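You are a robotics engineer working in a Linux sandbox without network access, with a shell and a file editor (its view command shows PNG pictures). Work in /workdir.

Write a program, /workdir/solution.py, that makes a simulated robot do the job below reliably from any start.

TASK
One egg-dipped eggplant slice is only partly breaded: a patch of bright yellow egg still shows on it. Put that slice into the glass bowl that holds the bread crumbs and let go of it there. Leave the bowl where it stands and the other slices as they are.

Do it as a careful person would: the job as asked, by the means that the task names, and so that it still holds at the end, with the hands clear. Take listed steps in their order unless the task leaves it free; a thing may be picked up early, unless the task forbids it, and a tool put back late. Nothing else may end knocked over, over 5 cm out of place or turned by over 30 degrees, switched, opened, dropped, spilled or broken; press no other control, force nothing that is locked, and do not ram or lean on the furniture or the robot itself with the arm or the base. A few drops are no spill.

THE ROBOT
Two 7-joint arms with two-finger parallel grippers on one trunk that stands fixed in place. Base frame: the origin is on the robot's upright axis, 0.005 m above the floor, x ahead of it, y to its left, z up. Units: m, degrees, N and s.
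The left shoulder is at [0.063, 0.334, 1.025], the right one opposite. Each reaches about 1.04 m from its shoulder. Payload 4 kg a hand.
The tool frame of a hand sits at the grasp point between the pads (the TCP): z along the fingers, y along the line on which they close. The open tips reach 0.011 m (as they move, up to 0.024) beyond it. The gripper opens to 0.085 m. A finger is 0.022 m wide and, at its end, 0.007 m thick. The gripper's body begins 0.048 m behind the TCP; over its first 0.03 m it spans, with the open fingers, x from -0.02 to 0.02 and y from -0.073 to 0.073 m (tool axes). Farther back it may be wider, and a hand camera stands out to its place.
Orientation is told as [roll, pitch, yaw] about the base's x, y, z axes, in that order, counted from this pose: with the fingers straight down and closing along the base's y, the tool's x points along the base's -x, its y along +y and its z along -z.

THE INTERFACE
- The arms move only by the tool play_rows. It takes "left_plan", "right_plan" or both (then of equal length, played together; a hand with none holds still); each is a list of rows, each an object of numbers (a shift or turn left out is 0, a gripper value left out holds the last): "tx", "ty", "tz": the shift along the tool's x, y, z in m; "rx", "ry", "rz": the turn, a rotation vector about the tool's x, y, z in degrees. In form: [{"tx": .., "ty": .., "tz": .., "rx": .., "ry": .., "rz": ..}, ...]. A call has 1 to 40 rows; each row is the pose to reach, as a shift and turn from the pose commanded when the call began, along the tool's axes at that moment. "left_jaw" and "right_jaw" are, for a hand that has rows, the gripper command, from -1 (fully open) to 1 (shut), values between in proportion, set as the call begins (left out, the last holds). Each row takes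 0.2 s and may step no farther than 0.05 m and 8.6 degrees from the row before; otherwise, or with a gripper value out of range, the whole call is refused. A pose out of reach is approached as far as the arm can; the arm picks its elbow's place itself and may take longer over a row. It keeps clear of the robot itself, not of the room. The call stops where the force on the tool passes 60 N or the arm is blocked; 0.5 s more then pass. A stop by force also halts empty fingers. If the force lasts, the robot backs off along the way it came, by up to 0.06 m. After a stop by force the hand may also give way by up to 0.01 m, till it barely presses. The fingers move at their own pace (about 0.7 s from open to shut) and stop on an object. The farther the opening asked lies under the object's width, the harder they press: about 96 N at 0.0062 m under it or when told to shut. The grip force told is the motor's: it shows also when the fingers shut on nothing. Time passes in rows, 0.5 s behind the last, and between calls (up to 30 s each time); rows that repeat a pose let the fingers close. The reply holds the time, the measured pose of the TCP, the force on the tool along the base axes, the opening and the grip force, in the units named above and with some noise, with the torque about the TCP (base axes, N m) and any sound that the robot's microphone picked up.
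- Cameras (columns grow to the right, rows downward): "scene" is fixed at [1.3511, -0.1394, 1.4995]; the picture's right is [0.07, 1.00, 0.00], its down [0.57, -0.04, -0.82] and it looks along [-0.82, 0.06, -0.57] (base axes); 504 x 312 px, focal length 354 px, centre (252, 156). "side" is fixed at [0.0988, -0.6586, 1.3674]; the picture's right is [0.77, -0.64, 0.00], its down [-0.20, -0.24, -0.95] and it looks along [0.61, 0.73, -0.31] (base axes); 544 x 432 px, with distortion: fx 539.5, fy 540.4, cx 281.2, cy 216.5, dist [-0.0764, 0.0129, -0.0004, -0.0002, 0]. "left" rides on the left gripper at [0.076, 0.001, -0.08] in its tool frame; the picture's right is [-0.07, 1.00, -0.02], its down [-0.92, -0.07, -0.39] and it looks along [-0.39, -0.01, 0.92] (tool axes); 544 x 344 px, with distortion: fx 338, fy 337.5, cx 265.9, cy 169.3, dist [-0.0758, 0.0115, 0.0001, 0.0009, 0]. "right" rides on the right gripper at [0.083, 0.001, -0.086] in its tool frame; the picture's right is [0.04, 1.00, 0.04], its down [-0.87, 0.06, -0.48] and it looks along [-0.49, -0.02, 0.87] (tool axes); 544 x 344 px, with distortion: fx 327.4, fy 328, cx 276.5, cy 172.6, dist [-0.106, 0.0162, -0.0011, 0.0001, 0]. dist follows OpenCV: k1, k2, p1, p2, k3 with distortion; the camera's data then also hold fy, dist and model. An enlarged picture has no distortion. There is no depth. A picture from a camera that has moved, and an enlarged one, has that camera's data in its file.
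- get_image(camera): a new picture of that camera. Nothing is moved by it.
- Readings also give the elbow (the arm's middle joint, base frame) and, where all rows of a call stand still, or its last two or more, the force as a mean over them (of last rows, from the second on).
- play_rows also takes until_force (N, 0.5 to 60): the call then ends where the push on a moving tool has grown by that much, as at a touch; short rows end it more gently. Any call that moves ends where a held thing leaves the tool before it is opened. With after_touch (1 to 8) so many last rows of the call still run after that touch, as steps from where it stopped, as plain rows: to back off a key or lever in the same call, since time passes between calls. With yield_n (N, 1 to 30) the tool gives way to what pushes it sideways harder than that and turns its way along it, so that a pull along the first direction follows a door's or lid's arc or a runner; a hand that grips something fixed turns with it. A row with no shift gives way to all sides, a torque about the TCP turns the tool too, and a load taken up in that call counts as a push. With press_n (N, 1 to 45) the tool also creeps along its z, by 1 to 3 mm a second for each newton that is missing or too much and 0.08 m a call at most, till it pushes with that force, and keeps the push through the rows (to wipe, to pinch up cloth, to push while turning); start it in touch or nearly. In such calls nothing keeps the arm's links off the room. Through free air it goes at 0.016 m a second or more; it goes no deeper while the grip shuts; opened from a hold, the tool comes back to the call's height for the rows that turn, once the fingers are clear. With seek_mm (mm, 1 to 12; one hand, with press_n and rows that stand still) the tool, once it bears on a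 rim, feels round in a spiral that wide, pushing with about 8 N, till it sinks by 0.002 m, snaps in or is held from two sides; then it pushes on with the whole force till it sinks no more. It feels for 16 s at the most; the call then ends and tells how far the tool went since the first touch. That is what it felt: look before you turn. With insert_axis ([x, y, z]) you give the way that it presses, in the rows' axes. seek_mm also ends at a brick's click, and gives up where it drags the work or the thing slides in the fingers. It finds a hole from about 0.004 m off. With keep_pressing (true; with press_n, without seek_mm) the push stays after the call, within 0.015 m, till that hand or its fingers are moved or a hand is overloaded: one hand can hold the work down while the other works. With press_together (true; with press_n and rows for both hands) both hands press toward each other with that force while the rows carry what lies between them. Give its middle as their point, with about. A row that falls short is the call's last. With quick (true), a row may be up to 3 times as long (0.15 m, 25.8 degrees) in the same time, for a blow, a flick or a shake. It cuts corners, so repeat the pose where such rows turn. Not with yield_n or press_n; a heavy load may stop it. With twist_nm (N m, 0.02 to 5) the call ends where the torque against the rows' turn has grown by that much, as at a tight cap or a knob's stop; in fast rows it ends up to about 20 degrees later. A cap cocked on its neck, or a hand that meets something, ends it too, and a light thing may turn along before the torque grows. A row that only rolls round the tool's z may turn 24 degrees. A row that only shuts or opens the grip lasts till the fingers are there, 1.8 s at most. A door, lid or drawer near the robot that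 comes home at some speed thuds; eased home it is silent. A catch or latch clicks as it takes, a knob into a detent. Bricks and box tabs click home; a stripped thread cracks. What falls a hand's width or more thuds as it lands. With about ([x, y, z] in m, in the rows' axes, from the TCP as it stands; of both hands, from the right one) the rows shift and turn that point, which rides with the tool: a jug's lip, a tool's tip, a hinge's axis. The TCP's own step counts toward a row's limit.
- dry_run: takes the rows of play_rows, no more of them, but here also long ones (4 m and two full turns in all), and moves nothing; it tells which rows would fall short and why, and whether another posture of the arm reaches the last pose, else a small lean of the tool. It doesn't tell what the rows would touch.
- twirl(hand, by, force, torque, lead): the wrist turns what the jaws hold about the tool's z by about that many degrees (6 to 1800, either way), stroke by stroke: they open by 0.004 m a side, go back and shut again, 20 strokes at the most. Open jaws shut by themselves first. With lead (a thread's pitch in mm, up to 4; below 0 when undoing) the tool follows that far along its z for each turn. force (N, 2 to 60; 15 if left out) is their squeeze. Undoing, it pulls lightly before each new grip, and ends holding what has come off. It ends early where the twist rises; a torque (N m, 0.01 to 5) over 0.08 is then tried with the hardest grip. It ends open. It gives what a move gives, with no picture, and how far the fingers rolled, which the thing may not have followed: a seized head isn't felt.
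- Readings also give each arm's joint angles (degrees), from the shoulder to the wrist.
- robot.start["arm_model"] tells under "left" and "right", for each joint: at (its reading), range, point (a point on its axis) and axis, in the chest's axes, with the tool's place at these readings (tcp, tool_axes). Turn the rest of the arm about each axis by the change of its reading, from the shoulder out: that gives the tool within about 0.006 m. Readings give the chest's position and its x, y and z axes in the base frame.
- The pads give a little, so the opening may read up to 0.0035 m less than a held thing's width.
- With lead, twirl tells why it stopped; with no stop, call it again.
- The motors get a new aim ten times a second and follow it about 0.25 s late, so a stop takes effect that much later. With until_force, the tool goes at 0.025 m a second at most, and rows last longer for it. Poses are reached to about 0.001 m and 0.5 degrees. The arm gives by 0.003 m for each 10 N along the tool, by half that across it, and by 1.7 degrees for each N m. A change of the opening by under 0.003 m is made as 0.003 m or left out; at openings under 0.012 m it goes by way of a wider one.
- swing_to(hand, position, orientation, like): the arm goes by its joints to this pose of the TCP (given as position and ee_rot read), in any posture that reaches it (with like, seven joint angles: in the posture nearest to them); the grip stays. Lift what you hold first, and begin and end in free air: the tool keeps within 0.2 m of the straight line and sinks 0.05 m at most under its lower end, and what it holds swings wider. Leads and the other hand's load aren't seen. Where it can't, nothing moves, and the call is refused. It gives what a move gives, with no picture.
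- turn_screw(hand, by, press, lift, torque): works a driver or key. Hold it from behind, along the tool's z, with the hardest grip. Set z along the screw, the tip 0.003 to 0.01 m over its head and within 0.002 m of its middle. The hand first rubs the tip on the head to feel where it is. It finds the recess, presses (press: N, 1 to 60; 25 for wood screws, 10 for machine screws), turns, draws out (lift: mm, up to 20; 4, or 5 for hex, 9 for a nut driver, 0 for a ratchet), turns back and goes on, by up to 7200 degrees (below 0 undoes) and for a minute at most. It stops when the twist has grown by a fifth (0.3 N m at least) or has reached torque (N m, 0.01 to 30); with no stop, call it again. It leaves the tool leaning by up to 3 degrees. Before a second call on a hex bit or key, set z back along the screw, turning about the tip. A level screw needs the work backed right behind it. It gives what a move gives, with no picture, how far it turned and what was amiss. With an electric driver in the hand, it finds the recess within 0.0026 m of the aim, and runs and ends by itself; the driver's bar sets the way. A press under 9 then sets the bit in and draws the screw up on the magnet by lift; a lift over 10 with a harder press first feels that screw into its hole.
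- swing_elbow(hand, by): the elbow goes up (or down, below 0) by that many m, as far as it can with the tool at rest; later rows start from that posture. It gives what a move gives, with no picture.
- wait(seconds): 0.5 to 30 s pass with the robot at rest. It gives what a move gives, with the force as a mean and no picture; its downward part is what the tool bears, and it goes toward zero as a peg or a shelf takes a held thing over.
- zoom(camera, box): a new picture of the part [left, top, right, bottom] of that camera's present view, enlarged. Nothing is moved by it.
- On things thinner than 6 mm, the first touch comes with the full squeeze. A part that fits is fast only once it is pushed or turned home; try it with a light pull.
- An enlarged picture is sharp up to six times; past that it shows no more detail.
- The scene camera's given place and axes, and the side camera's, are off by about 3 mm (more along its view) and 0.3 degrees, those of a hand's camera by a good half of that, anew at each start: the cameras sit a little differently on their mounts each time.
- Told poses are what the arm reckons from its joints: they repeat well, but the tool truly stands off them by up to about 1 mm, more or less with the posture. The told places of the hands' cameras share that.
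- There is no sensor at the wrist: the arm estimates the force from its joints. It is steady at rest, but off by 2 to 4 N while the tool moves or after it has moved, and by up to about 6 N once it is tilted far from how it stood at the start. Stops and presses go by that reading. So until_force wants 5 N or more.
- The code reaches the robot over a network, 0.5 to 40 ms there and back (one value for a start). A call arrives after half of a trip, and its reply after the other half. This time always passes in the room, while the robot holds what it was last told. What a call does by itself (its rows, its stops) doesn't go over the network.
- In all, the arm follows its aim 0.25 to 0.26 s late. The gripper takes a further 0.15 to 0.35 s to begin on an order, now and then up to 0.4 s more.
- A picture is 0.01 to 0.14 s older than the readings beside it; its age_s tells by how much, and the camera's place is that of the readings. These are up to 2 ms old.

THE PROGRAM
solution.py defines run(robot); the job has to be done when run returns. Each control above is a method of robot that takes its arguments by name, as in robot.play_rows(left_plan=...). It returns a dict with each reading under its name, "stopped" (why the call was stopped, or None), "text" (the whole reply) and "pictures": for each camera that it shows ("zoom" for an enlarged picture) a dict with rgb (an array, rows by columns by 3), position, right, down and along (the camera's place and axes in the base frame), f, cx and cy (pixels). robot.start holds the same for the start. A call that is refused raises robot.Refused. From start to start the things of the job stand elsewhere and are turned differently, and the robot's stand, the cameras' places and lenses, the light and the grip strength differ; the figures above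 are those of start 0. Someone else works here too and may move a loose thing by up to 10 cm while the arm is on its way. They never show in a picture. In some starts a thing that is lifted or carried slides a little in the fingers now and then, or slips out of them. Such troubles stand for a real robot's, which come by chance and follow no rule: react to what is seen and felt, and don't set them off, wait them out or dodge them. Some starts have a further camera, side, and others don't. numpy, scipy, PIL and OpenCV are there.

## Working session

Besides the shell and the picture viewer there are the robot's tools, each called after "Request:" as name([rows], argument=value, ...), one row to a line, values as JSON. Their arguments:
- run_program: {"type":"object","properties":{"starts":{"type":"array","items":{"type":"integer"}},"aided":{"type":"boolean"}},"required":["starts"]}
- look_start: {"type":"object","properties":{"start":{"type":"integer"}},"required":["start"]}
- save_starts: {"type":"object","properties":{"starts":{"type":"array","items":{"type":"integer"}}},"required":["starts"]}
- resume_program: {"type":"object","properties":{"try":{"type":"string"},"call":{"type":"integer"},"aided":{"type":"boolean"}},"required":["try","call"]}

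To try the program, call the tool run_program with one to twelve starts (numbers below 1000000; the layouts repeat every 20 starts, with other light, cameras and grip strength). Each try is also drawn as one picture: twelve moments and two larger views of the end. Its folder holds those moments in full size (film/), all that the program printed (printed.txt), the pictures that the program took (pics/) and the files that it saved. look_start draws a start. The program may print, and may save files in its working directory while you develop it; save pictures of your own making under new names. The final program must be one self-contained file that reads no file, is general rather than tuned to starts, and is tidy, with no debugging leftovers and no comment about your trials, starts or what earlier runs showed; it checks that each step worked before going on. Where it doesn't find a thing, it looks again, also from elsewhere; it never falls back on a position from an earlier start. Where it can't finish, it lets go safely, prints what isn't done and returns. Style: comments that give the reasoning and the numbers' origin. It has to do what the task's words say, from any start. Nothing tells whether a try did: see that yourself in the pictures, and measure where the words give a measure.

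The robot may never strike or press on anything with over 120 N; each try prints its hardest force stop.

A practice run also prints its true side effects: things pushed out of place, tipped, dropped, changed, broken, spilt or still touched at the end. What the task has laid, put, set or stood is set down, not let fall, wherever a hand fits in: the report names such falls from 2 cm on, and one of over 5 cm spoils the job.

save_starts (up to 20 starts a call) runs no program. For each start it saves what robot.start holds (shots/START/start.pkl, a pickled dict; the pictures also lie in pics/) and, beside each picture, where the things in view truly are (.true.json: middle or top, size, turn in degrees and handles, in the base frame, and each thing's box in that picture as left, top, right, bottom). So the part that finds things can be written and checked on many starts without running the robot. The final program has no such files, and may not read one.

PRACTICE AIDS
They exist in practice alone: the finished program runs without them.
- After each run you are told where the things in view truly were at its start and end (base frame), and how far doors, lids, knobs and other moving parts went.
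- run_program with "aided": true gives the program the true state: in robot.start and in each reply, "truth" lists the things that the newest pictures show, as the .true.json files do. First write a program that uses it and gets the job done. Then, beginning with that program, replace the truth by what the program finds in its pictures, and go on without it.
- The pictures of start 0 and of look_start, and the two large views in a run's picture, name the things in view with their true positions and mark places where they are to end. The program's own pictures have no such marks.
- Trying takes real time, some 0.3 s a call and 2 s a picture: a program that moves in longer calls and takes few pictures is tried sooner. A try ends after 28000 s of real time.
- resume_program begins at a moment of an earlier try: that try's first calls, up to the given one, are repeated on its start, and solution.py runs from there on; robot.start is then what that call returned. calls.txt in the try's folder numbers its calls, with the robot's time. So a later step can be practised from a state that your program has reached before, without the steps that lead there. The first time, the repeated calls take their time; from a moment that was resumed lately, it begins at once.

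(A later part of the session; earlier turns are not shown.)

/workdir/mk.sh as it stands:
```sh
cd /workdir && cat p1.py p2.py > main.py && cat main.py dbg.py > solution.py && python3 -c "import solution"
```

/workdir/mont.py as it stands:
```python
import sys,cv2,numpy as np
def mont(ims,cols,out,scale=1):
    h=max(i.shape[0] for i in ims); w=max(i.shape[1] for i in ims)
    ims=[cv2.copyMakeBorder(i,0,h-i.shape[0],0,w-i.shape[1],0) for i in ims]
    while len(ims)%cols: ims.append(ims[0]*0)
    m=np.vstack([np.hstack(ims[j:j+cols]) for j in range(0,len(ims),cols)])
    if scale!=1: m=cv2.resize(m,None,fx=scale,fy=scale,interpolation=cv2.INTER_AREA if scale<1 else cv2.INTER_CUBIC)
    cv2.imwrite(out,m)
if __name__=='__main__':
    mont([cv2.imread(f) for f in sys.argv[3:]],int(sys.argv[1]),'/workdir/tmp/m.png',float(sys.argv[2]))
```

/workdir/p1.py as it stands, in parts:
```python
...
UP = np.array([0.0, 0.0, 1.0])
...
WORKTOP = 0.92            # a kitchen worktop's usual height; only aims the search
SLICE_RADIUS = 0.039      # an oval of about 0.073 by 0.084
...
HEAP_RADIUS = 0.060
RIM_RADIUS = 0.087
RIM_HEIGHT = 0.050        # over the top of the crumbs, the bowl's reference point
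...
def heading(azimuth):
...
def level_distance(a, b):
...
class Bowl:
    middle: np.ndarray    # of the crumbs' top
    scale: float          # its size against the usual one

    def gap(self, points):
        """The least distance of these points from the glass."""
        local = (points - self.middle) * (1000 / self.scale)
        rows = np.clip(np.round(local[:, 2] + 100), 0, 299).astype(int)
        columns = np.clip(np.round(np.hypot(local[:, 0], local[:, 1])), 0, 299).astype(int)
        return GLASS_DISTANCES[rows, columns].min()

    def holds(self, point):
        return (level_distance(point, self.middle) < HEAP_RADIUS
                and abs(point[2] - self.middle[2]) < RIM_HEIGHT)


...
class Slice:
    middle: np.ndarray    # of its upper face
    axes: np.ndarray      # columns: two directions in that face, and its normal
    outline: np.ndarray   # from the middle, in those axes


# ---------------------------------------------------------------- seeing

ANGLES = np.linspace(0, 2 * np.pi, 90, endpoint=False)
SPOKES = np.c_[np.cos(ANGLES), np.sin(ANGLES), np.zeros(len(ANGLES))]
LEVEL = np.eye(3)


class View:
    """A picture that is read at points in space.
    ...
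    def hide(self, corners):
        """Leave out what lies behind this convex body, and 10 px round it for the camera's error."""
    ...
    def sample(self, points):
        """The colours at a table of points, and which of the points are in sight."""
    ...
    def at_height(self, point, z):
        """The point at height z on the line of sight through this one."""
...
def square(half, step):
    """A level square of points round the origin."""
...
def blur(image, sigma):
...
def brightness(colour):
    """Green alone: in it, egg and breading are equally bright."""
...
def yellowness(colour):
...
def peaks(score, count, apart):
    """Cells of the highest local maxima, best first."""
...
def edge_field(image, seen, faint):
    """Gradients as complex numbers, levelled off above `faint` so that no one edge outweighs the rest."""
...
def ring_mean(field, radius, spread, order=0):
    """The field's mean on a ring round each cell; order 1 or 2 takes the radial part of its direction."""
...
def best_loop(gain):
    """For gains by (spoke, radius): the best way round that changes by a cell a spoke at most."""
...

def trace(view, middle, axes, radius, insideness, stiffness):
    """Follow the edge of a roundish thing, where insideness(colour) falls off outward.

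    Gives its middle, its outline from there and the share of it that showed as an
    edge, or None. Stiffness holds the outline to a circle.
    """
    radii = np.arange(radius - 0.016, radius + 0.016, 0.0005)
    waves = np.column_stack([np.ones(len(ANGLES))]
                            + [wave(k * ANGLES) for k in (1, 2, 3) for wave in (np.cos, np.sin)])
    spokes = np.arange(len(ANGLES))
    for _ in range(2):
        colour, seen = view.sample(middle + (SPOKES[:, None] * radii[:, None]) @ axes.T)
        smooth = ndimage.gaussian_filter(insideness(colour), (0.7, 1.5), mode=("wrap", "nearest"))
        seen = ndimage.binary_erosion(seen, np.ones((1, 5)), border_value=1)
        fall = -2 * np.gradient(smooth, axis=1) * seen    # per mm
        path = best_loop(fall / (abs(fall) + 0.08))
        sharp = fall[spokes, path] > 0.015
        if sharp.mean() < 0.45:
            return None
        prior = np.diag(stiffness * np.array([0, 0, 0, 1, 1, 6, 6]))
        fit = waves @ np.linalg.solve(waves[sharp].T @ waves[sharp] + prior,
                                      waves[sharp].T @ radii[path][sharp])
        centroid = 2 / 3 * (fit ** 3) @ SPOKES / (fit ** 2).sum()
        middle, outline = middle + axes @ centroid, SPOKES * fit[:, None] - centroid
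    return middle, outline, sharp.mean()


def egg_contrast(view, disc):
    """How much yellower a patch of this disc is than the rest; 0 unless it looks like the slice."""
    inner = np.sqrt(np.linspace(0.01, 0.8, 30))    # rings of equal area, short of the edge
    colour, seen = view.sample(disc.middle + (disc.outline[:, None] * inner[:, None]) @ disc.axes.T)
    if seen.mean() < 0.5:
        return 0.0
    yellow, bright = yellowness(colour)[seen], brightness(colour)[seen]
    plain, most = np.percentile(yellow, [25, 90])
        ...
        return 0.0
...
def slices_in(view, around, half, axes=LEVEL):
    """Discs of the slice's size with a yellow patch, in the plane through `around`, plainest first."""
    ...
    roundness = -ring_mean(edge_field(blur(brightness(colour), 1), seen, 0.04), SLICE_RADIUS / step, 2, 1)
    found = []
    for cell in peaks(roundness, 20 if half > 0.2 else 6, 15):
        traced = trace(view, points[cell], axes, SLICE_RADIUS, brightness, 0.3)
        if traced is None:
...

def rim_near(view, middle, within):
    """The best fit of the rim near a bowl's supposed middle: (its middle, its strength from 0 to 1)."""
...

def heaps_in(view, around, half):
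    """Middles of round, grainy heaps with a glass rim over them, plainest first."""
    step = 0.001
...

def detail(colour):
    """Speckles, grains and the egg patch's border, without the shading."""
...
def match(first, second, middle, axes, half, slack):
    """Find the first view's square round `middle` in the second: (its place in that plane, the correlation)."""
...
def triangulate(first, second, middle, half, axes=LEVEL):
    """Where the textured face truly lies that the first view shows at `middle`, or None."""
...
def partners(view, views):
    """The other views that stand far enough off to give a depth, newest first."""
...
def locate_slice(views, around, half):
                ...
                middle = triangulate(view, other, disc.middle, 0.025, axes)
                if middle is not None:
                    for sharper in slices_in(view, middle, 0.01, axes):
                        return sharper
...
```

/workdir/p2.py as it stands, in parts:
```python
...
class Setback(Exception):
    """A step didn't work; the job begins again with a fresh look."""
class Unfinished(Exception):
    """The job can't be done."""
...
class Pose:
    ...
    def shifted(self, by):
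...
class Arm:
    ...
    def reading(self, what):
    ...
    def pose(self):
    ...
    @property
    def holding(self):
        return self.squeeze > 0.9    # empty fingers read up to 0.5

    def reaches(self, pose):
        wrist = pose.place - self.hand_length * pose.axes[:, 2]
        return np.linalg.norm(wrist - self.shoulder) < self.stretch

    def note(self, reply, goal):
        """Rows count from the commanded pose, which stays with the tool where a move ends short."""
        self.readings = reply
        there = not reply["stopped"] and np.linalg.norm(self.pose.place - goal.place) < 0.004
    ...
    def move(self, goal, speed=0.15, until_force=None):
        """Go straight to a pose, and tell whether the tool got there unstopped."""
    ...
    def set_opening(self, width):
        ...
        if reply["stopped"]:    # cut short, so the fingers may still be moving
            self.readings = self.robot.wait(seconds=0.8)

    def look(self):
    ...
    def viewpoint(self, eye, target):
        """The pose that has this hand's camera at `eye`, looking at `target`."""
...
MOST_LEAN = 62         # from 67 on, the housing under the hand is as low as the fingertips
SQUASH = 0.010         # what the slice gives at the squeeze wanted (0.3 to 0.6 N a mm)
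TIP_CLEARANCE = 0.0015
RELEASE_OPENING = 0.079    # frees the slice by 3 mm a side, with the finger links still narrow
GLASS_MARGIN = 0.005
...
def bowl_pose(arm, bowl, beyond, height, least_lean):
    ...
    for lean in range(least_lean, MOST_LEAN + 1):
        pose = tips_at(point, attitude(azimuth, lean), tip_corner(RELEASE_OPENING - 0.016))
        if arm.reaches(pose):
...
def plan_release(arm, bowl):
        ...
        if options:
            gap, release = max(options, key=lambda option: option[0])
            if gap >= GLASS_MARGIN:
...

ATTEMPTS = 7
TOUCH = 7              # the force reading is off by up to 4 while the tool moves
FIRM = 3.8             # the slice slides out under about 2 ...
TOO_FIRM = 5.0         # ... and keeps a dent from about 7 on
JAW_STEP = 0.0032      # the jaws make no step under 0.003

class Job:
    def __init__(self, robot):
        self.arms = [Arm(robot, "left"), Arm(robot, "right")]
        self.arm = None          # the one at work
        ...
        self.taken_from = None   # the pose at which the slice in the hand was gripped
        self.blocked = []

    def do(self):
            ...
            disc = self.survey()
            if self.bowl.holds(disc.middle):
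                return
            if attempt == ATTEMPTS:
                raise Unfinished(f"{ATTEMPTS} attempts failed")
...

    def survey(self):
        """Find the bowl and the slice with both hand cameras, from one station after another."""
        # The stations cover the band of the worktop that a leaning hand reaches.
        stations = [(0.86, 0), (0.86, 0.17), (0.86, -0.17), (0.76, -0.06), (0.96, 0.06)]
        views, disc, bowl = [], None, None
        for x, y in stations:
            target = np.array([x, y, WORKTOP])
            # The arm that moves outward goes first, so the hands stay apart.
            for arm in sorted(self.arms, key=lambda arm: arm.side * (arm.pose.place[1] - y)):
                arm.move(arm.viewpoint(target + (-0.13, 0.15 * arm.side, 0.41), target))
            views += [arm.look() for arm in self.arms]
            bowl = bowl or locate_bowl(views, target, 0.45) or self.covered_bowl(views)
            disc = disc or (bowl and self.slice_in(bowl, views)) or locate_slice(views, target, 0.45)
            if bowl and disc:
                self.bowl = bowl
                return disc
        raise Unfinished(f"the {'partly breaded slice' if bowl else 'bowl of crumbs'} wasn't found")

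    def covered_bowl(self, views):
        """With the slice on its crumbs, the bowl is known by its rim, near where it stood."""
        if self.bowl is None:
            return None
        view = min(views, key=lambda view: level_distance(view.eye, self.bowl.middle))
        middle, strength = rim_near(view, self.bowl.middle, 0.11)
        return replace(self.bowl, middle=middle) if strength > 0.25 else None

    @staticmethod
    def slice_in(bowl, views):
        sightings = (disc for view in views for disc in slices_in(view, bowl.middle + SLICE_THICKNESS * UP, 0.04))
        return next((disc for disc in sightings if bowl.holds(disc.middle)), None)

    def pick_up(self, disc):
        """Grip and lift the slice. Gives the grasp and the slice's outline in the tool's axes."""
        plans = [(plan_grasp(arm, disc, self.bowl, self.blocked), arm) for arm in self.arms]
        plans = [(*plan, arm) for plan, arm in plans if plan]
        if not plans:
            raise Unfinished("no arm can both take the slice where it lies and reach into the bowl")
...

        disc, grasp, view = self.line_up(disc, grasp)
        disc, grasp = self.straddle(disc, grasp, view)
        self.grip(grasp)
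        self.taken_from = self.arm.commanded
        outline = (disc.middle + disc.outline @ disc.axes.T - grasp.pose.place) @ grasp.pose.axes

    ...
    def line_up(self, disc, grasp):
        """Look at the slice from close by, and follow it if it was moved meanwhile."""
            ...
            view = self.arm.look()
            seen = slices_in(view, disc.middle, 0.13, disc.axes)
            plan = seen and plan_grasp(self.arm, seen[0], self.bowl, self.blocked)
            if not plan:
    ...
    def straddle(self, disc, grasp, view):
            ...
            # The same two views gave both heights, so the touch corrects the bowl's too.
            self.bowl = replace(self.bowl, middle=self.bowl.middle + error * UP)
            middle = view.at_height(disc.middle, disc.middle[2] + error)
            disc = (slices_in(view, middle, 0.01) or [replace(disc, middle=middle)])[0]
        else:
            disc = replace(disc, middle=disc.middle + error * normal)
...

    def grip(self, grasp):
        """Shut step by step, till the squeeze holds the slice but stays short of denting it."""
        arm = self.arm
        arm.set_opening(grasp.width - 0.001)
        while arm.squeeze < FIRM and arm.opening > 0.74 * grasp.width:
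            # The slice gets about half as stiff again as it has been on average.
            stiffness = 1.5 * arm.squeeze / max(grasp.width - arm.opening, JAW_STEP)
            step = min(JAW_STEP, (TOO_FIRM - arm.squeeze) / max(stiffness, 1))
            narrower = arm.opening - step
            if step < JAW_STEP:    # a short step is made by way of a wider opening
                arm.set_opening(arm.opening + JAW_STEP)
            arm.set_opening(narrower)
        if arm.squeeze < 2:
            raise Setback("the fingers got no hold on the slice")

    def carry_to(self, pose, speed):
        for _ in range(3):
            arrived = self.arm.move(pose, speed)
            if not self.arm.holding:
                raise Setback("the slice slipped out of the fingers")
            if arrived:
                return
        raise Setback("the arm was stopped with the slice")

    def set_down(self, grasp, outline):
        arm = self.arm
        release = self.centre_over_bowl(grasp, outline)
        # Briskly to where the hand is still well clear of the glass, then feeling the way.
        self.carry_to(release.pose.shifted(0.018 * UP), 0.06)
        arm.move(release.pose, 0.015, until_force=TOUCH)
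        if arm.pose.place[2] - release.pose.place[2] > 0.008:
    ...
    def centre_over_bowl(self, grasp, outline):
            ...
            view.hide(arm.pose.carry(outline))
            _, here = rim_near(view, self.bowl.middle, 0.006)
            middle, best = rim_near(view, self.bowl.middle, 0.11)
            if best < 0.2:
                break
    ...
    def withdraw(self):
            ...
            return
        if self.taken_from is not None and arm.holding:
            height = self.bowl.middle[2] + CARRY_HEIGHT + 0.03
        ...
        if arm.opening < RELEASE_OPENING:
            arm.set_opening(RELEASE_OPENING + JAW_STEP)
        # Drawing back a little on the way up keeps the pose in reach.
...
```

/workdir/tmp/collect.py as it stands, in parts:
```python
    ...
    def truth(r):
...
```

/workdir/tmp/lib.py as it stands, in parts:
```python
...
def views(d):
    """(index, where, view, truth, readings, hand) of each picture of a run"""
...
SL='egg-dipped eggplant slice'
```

View /workdir/tmp/m.png

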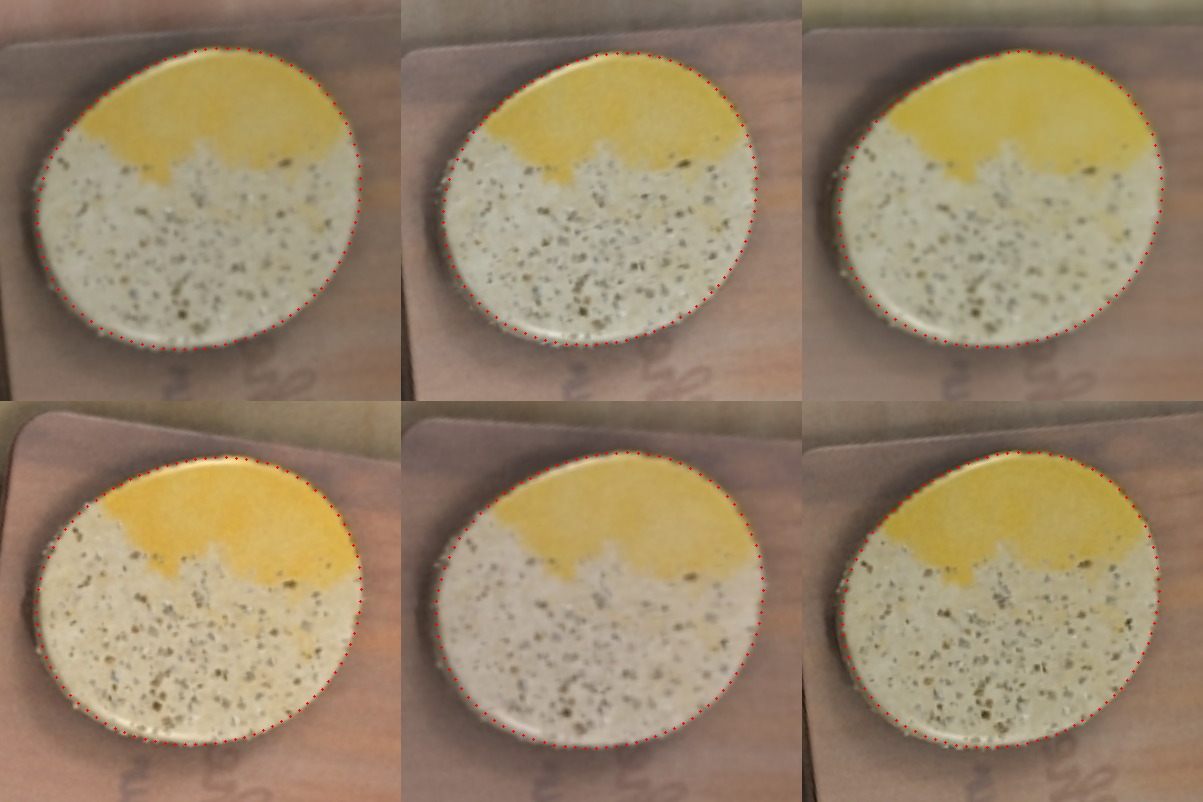

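```bash
cd /workdir && cp p1.py tmp/p1_v1.py && cp p2.py tmp/p2_v1.py && python3 - <<'EOF'
import re
s=open('p1.py').read()
def sub(a,b,cnt=1):
    global s
    assert s.count(a)>=1,a
    s=s.replace(a,b,cnt)
def cut(start,end,new):
    global s
    i=s.index(start); j=s.index(end,i) if end else len(s)
    s=s[:i]+new+s[j:]

sub('''    middle: np.ndarray    # of the crumbs' top
    scale: float          # its size against the usual one
''','''    middle: np.ndarray    # of the crumbs' top
''')
sub("(1000 / self.scale)","1000")
sub('''    outline: np.ndarray   # from the middle, in those axes
''','''    outline: np.ndarray   # from the middle, in those axes

    @property
    def radius(self):
        return np.linalg.norm(self.outline, axis=1).mean()

    def resized(self, radius):
        return replace(self, outline=self.outline * radius / self.radius)
''')
cut("def trace(","def egg_contrast",'''def trace_disc(view, middle, axes):
    """Follow the edge of a pale disc of about the slice's size; None if there is none."""
    radii = np.arange(SLICE_RADIUS - 0.016, SLICE_RADIUS + 0.016, 0.0005)
    waves = np.column_stack([np.ones(len(ANGLES))]
                            + [wave(k * ANGLES) for k in (1, 2, 3) for wave in (np.cos, np.sin)])
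    prior = np.diag([0, 0, 0, 0.3, 0.3, 2, 2])    # keeps a hidden stretch of the outline round
    spokes = np.arange(len(ANGLES))
    for _ in range(2):
        colour, seen = view.sample(middle + (SPOKES[:, None] * radii[:, None]) @ axes.T)
        smooth = ndimage.gaussian_filter(brightness(colour), (0.7, 1.5), mode=("wrap", "nearest"))
        seen = ndimage.binary_erosion(seen, np.ones((1, 5)), border_value=1)
        fall = -2 * np.gradient(smooth, axis=1) * seen    # per mm
        path = best_loop(fall / (abs(fall) + 0.08))
        sharp = fall[spokes, path] > 0.015
        if sharp.mean() < 0.45:
            return None
        fit = waves @ np.linalg.solve(waves[sharp].T @ waves[sharp] + prior,
                                      waves[sharp].T @ radii[path][sharp])
        centroid = 2 / 3 * (fit ** 3) @ SPOKES / (fit ** 2).sum()
        middle, outline = middle + axes @ centroid, SPOKES * fit[:, None] - centroid
    disc = Slice(middle, axes, outline)
    # A slice shows an edge all round; chance loops among other things have long gaps.
    return disc if sharp.mean() > 0.82 and abs(disc.radius / SLICE_RADIUS - 1) < 0.17 else None


''')
cut("        traced = trace(view, points[cell]","def rim_near",'''        disc = trace_disc(view, points[cell], axes)
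        contrast = egg_contrast(view, disc) if disc else 0
        # Raw and fully breaded slices stay under 0.1; the egg patch gives about 0.45, less in glare.
        if contrast > 0.15:
            found.append((contrast * roundness[cell], disc))
    return [disc for _, disc in sorted(found, key=lambda pair: -pair[0])]


''')
cut("def rim_near","def heaps_in",'''def rim_near(views, middle, within):
    """The rim's best fit to all views near a bowl's supposed middle: (middle, strength from 0 to 1)."""
    step = 0.001
    offsets = square(within + 0.1, step)
    lines = sight = 0
    for view in views:
        colour, seen = view.sample(middle + RIM_HEIGHT * UP + offsets)
        # Glass shows as thin lines, bright or dark: squaring makes both flanks of a line count.
        lines = lines + edge_field(blur(colour.mean(-1), 1), seen, 0.013) ** 2
        sight = sight + seen
    radius = (RIM_RADIUS - 0.003) / step
    score = ring_mean(lines, radius, 2.5, 2) / np.maximum(ring_mean(sight, radius, 2.5), 0.35 * len(views))
    score[np.linalg.norm(offsets, axis=-1) > within] = -1
    best = np.unravel_index(score.argmax(), score.shape)
    return middle + offsets[best], score[best]


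''')
sub('"""Middles of round, grainy heaps with a glass rim over them, plainest first."""','"""Places where a disc of the heap\'s size is grainy all over: (middle, how much so from 0 to 1)."""')
cut("    found = []\n    for row, column in peaks(filled","def detail",'''    return [(points[4 * row, 4 * column], filled[row, column])
            for row, column in peaks(filled, 6, 15) if filled[row, column] > 0.3]


def egg_on_crumbs(view, bowl):
    """Whether a good third of the slice's yellow patch (some 1400 square mm) shows on the heap."""
    offsets = square(HEAP_RADIUS, 0.001)
    colour, seen = view.sample(bowl.middle + offsets)
    on_heap = seen & (np.linalg.norm(offsets, axis=-1) < HEAP_RADIUS - 0.006)
    if on_heap.sum() < 4000:
        return False
    yellow = blur(yellowness(colour), 2)
    return ndimage.binary_opening(on_heap & (yellow > np.median(yellow[on_heap]) + 0.15), iterations=4).sum() > 500


''')
cut("                if middle is not None:\n                    for sharper",None,'''                if middle is None:
                    continue
                pair = [twin for one in (view, other) if (twin := trace_disc(one, middle, axes))]
                if pair:
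                    return pair[0].resized(np.mean([twin.radius for twin in pair]))
    return None


def locate_bowl(views, around, half):
    """The grainy heap over which two views agree best on a glass rim."""
    best, bowl = 0, None
    for view in views:
        for middle, graininess in heaps_in(view, around, half):
            for other in partners(view, views)[:2]:
                place = triangulate(view, other, middle, 0.033)
                if place is not None:
                    place, rim = rim_near([view, other], place, 0.025)
                    if rim > PLAIN_RIM and rim * graininess > best:
                        best, bowl = rim * graininess, Bowl(place)
    return bowl
''')
sub("LEVEL = np.eye(3)\n","LEVEL = np.eye(3)\nPLAIN_RIM = 0.25    # a rim's strength is 0.35 to 0.6, that of chance lines about half of it\n")
open('p1.py','w').write(s)
EOF
sh mk.sh; cat > tmp/t4.py <<'EOF'
import sys,time; sys.path.insert(0,'/workdir/tmp')
from lib import *
np.set_printoptions(precision=1)
c=np.array([.86,0,WORKTOP])
for d in sys.argv[1:]:
    if '007_' in d:
        L=dict(pickle.load(open(d+'/log.pkl','rb'))); T={t['name']:t for t in L['start']['truth']}
        S=[View(list(L[n]['pictures'].values())[0]) for n in ('survey_left','survey_right')]
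    else:
        V,T=views(d); S=[v for v in V if 'survey' in v.where]
    s=np.array(T[SL]['centre'])+.006*UP; b=np.array(T['crumb bowl']['top'])+.015*UP
    D=locate_slice(S[:2],c,.45); B=locate_bowl(S[:2],c,.45)
    cand=[]
    for v,o in (S[:2],S[1::-1]):
        for m,g in heaps_in(v,c,.45):
            p=triangulate(v,o,m,.033)
            if p is not None:
                p2,r=rim_near([v,o],p,.025); cand.append((level_distance(p2,b)<.02,round(float(g),2),round(float(r),2),round(float(match(v,o,p,LEVEL,.033,.008)[1]),2)))
    W=min(np.ptp(D.outline@heading(a)) for a in range(0,180,3)); e=D.middle[2]-s[2]
    print(d[-2:],'S',(D.middle-s)*1000,'W %.1f %.1f'%(W*1000,W*1000*(1+e/.41)),'B',(B.middle-b)*1000,[x[1:] for x in cand if x[0]],'F',max([x[2] for x in cand if not x[0]],default=0),[int(egg_on_crumbs(v,B)) for v in S[:4]], '%.2f'%rim_near(S[2:4],B.middle,.11)[1] if len(S)>2 else '')
EOF
python3 tmp/t4.py runs/007_* runs/008_* runs/009_*
```

```text
t1 S [-1.5 -0.   4.6] W 71.0 71.8 B [-3.4  3.6  6.2] [(0.62, 0.43, 0.69), (0.71, 0.42, 0.61)] F 0.12 [0, 0] 
10 S [ 1.3 -2.5  0.8] W 71.9 72.0 B [-1.2  0.1  0.7] [(0.73, 0.47, 0.67), (0.69, 0.46, 0.67)] F 0.17 [0, 0] 
t2 S [-0.3 -2.2 -1. ] W 71.9 71.8 B [-0.6 -0.6  0.1] [(0.56, 0.45, 0.54), (0.68, 0.45, 0.64)] F 0.14 [0, 0] 
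t3 S [ 3.2 -0.2 -0.4] W 72.1 72.1 B [1.9 0.7 1.7] [(0.65, 0.45, 0.68), (0.72, 0.45, 0.69)] F 0.15 [0, 0] 
t4 S [ 1.8  1.8 -0.9] W 72.5 72.3 B [ 0.5  1.  -2.8] [(0.72, 0.48, 0.69), (0.68, 0.48, 0.68)] F 0.18 [0, 0] 
t5 S [ 0.  -2.8  1. ] W 72.3 72.5 B [-0.9 -0.8  3.8] [(0.57, 0.48, 0.68), (0.67, 0.47, 0.67)] F 0.27 [0, 0] 
t6 S [ 2.6 -0.4  2.7] W 71.6 72.1 B [ 0.9  1.2 -0.4] [(0.72, 0.5, 0.64), (0.75, 0.51, 0.63)] F 0.21 [0, 0] 
t7 S [-1.3 -0.8  2.5] W 71.6 72.0 B [-1.  -0.3  3.3] [(0.5, 0.42, 0.71), (0.72, 0.42, 0.7)] F 0.14 [0, 0] 
t8 S [-2.3 -2.8  6.7] W 71.6 72.7 B [-0.7 -0.8  9.4] [(0.51, 0.39, 0.67), (0.62, 0.37, 0.68)] F 0.18 [0, 0] 
t9 S [-3.  -1.1  5.9] W 70.9 71.9 B [-0.9  1.7  5.9] [(0.77, 0.42, 0.67), (0.76, 0.42, 0.65)] F 0.16 [0, 0] 
t0 S [-2.8 -0.2  2. ] W 71.7 72.0 B [-2.   3.   5.1] [(0.57, 0.41, 0.66), (0.62, 0.41, 0.66)] F 0.15 [0, 0, 0, 1] 0.40
21 S [-0.6  1.1 -0.3] W 71.9 71.9 B [ 1.5 -0.5 -3.4] [(0.56, 0.38, 0.58), (0.55, 0.39, 0.62)] F 0.18 [0, 0, 0, 0] 0.39
22 S [-2.  -0.4  0.9] W 71.3 71.4 B [-2.3  3.4  4.1] [(0.51, 0.37, 0.47), (0.49, 0.38, 0.5)] F 0.15 [0, 0, 0, 1] 0.37
23 S [-2.4 -1.  -2.1] W 71.8 71.4 B [ 0.3 -1.3 -0.6] [(0.65, 0.43, 0.65), (0.76, 0.43, 0.63)] F 0.16 [0, 0] 
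24 S [1.9 0.4 0.1] W 72.2 72.2 B [ 2.1  1.2 -1.2] [(0.7, 0.48, 0.67), (0.69, 0.48, 0.68)] F 0.17 [0, 0, 0, 1] 0.49
25 S [ 1.4 -1.  -4.3] W 72.2 71.5 B [ 2.9 -0.9 -2.7] [(0.7, 0.51, 0.73), (0.69, 0.51, 0.73)] F 0.15 [0, 0, 1, 1] 0.51
26 S [-5.4 -1.7  7.8] W 70.7 72.0 B [-4.1  2.9  6.1] [(0.71, 0.43, 0.62), (0.59, 0.44, 0.67)] F 0.15 [0, 0, 0, 1] 0.44
27 S [ 0.5 -0.3 -0.1] W 71.6 71.6 B [0.9 0.6 1.7] [(0.69, 0.48, 0.65), (0.7, 0.49, 0.65)] F 0.17 [0, 0, 1, 1] 0.50
28 S [ 1.2 -3.3  4.8] W 72.1 72.9 B [ 1.7 -0.2  2.5] [(0.62, 0.47, 0.68), (0.47, 0.46, 0.68)] F 0.13 [0, 0, 1, 1] 0.46
29 S [-3.8 -2.1  5.6] W 71.6 72.6 B [-1.6  1.4  5.3] [(0.64, 0.42, 0.7), (0.51, 0.42, 0.72)] F 0.18 [0, 0, 0, 1] 0.40
30 S [ 0.2  1.7 -0.2] W 71.5 71.4 B [ 2.   2.4 -1.6] [(0.46, 0.4, 0.52)] F 0.14 [0, 0, 0, 1] 0.39
```

```bash
cd /workdir && cat > tmp/ed.py <<'EOF'
class Ed:
    def __init__(s,f): s.f=f; s.s=open(f).read()
    def sub(s,a,b,cnt=1):
        assert a in s.s,a
        s.s=s.s.replace(a,b,cnt)
    def cut(s,start,end,new):
        i=s.s.index(start); j=s.s.index(end,i) if end else len(s.s)
        s.s=s.s[:i]+new+s.s[j:]
    def save(s): open(s.f,'w').write(s.s)
EOF
python3 - <<'EOF'
import sys; sys.path.insert(0,'/workdir/tmp')
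from ed import Ed
e=Ed('p1.py'); e.sub("PLAIN_RIM = 0.25    # a rim's strength is 0.35 to 0.6, that of chance lines about half of it","PLAIN_RIM = 0.28    # a rim's strength is about 0.45, that of chance lines about 0.15"); e.save()
e=Ed('p2.py')
e.cut("    @property\n    def squeeze","    def reaches",'''    def holding(self):
        """Empty fingers read about 0.1 and up to 0.5. The softest slice gives about 1,
        with dips, so a low reading is taken again."""
        forces = [self.reading("finger_force")]
        while len(forces) < 4 and max(forces) < 0.75:
            self.wait(0.5)
            forces.append(self.reading("finger_force"))
        return max(forces) >= 0.75 or np.mean(forces) > 0.35

''')
e.sub('''            self.readings = self.robot.wait(seconds=0.8)
''','''            self.wait(0.8)

    def wait(self, seconds):
        self.readings = self.robot.wait(seconds=seconds)
''')
e.sub("SQUASH = 0.010         # what the slice gives at the squeeze wanted (0.3 to 0.6 N a mm)\n",
'''# The slice gives about a millimetre for each 0.2 to 1 N. It hangs safely from 0.005 of squash on;
# from 0.009 on, the jaws' overshoot may crush it.
SQUASH = 0.0068
''')
e.sub("RELEASE_OPENING = 0.079 ","HELD_OPENING = 0.065       # the usual slice's, for planning the room in the bowl\nRELEASE_OPENING = 0.079 ")
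e.sub("RELEASE_OPENING - 0.016","HELD_OPENING",9)
e.sub("gap, release = max(options, key=lambda option: option[0])","gap, release = max(options, key=lambda option: min(option[0], 1.5 * GLASS_MARGIN))")
e.cut("FIRM = 3.8","\n\nclass Job","")
e.sub("        self.blocked = []\n","        self.lifted = False      # till then, the slice can't be in the bowl\n        self.narrowest = None    # the slice's width before any grip has dented it\n        self.blocked = []\n")
e.sub("            if self.bowl.holds(disc.middle):\n                return\n","            if disc is None:\n                return\n")
e.cut("    def survey","    def pick_up",'''    def survey(self):
        """Find the bowl and the slice with both hand cameras, from one station after another.

        Gives the slice, or None once it is seen in the bowl.
        """
        # The stations cover the band of the worktop that a leaning hand reaches.
        stations = [(0.84, 0), (0.84, -0.17), (0.84, 0.17), (0.74, -0.06), (0.94, 0.06)]
        views, disc, bowl = [], None, None
        for x, y in stations:
            target = np.array([x, y, WORKTOP])
            # The arm that moves outward goes first, so the hands stay apart.
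            for arm in sorted(self.arms, key=lambda arm: arm.side * (arm.pose.place[1] - y)):
                arm.move(arm.viewpoint(target + (-0.11, 0.15 * arm.side, 0.41), target))
            views += [arm.look() for arm in self.arms]
            bowl = bowl or self.known_bowl(views[-2:]) or locate_bowl(views, target, 0.45)
            if not bowl:
                continue
            self.bowl = bowl
            if self.lifted and any(egg_on_crumbs(view, bowl) for view in views):
                return None
            disc = locate_slice(views, target, 0.45)
            if disc and not bowl.holds(disc.middle):
                return disc
            if disc and self.lifted:
                return None
        raise Unfinished(f"the {'partly breaded slice' if bowl else 'bowl of crumbs'} wasn't found")

    def known_bowl(self, views):
        """The slice may cover the crumbs by now, so the bowl is followed by its rim.
        No other bowl can have come as near to where it stood."""
        if self.bowl is None:
            return None
        middle, strength = rim_near(views, self.bowl.middle, MOVED)
        return Bowl(middle) if strength > PLAIN_RIM else None

''')
e.sub("ATTEMPTS = 7\n","ATTEMPTS = 7\nMOVED = 0.11           # someone may shift a thing by up to 0.1\n")
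e.sub("        disc, grasp, view = self.line_up(disc, grasp)\n","        self.narrowest = self.narrowest or np.ptp(disc.outline @ SPOKES.T, axis=0).min()\n        disc, grasp, view = self.line_up(disc, grasp)\n")
e.sub("        self.taken_from = self.arm.commanded\n","        self.taken_from, self.lifted = self.arm.commanded, True\n")
e.sub("            seen = slices_in(view, disc.middle, 0.13, disc.axes)\n","            # The size is kept from the far views, where the camera's own error counts less.\n            seen = [one.resized(disc.radius) for one in slices_in(view, disc.middle, MOVED, disc.axes)]\n")
e.sub("            disc = (slices_in(view, middle, 0.01) or [replace(disc, middle=middle)])[0]\n","")
e.sub("            middle = view.at_height(disc.middle, disc.middle[2] + error)\n","            disc = replace(disc, middle=view.at_height(disc.middle, disc.middle[2] + error))\n")
e.sub("replace(self.bowl, middle=self.bowl.middle + error * UP)","Bowl(self.bowl.middle + error * UP)")
e.cut("    def grip","    def set_down",'''    def grip(self, grasp):
        """Shut in one go, as the jaws overshoot most in small steps, and let them settle."""
        arm = self.arm
        arm.set_opening(max(grasp.width, self.narrowest) - SQUASH)
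        for _ in range(5):
            before = arm.reading("grip_width")
            arm.wait(0.5)
            width = arm.reading("grip_width")
            if abs(width - before) < 0.001 and abs(width - arm.opening) < 0.003:
                if arm.holding():
                    return
                break
        raise Setback("the fingers got no hold on the slice")

    def carry_to(self, pose, speed, until_force=None):
        for _ in range(4):    # in so light a grip, a call may stop though the slice is still there
            arrived = self.arm.move(pose, speed, until_force)
            if not self.arm.holding():
                raise Setback("the slice slipped out of the fingers")
            if arrived:
                return
            if "force" in (self.arm.readings["stopped"] or ""):
                break
        raise Setback("the arm was stopped with the slice")

''')
e.sub("        # Briskly to where the hand is still well clear of the glass, then feeling the way.\n        self.carry_to(release.pose.shifted(0.018 * UP), 0.06)\n",
"        # The hand steepens on the first stretch, which adds to the force reading's error.\n        self.carry_to(release.pose.shifted(0.018 * UP), 0.06, until_force=2 * TOUCH)\n")
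e.sub("rim_near(view, self.bowl.middle, 0.006)","rim_near([view], self.bowl.middle, 0.006)")
e.sub("rim_near(view, self.bowl.middle, 0.11)","rim_near([view], self.bowl.middle, MOVED)")
e.sub("replace(self.bowl, middle=middle)","Bowl(middle)")
e.sub("and arm.holding:","and arm.holding():")
e.sub("arm.set_opening(RELEASE_OPENING + JAW_STEP)","arm.set_opening(max(RELEASE_OPENING, arm.opening + 0.011))")
e.save()
EOF
sh mk.sh; python3 - <<'EOF'
import sys; sys.path.insert(0,'/workdir/tmp')
from lib import *
np.set_printoptions(precision=1)
for d in sorted(glob.glob('runs/009_*')):
    V,T=views(d); b=np.array(T['crumb bowl']['top'])+.015*UP
    for v in V:
        if 'centre_over_bowl' in v.where:
            v.hide(np.array(v.truth[SL]['centre'])+.04*SPOKES)
            m,s=rim_near([v],b,.11); print(d[-2:],v.hand,(m-b)*1000,'%.2f'%s,'false %.2f'%max(rim_near([v],b+.07*heading(a),.04)[1] for a in range(0,360,60)))
    a=[v for v in V if 'line_up' in v.where][:1]; c=[v for v in V if 'straddle' in v.where][:1]
    if a:
        s=np.array(T[SL]['centre'])+.006*UP+(.015,0,0); t,f=match(a[0],c[0],s,LEVEL,.018,.02); print('    straddle',(t-s)*1000,'%.2f'%f)
EOF
```

```text
21 right [2. 1. 0.] 0.52 false 0.23
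    straddle [-1.  0.  0.] 0.87
22 right [-1.  1.  0.] 0.52 false 0.23
    straddle [1. 0. 0.] 0.83
24 right [2. 0. 0.] 0.52 false 0.28
    straddle [-1.  0.  0.] 0.86
25 left [3. 0. 0.] 0.50 false 0.17
    straddle [0. 0. 0.] 0.86
26 right [-1.  3.  0.] 0.52 false 0.24
    straddle [-1.  0.  0.] 0.74
27 left [3. 0. 0.] 0.40 false 0.21
    straddle [-1.  0.  0.] 0.84
28 left [ 1. -1.  0.] 0.47 false 0.17
    straddle [0. 0. 0.] 0.86
29 left [ 1. -2.  0.] 0.45 false 0.16
    straddle [-1.  1.  0.] 0.78
30 right [2. 2. 0.] 0.54 false 0.26
    straddle [1. 0. 0.] 0.84
```

```bash
cd /workdir && sed -i 's/if best < 0.2:/if best < PLAIN_RIM:/' p2.py && sh mk.sh
```

```text
(no output)
```

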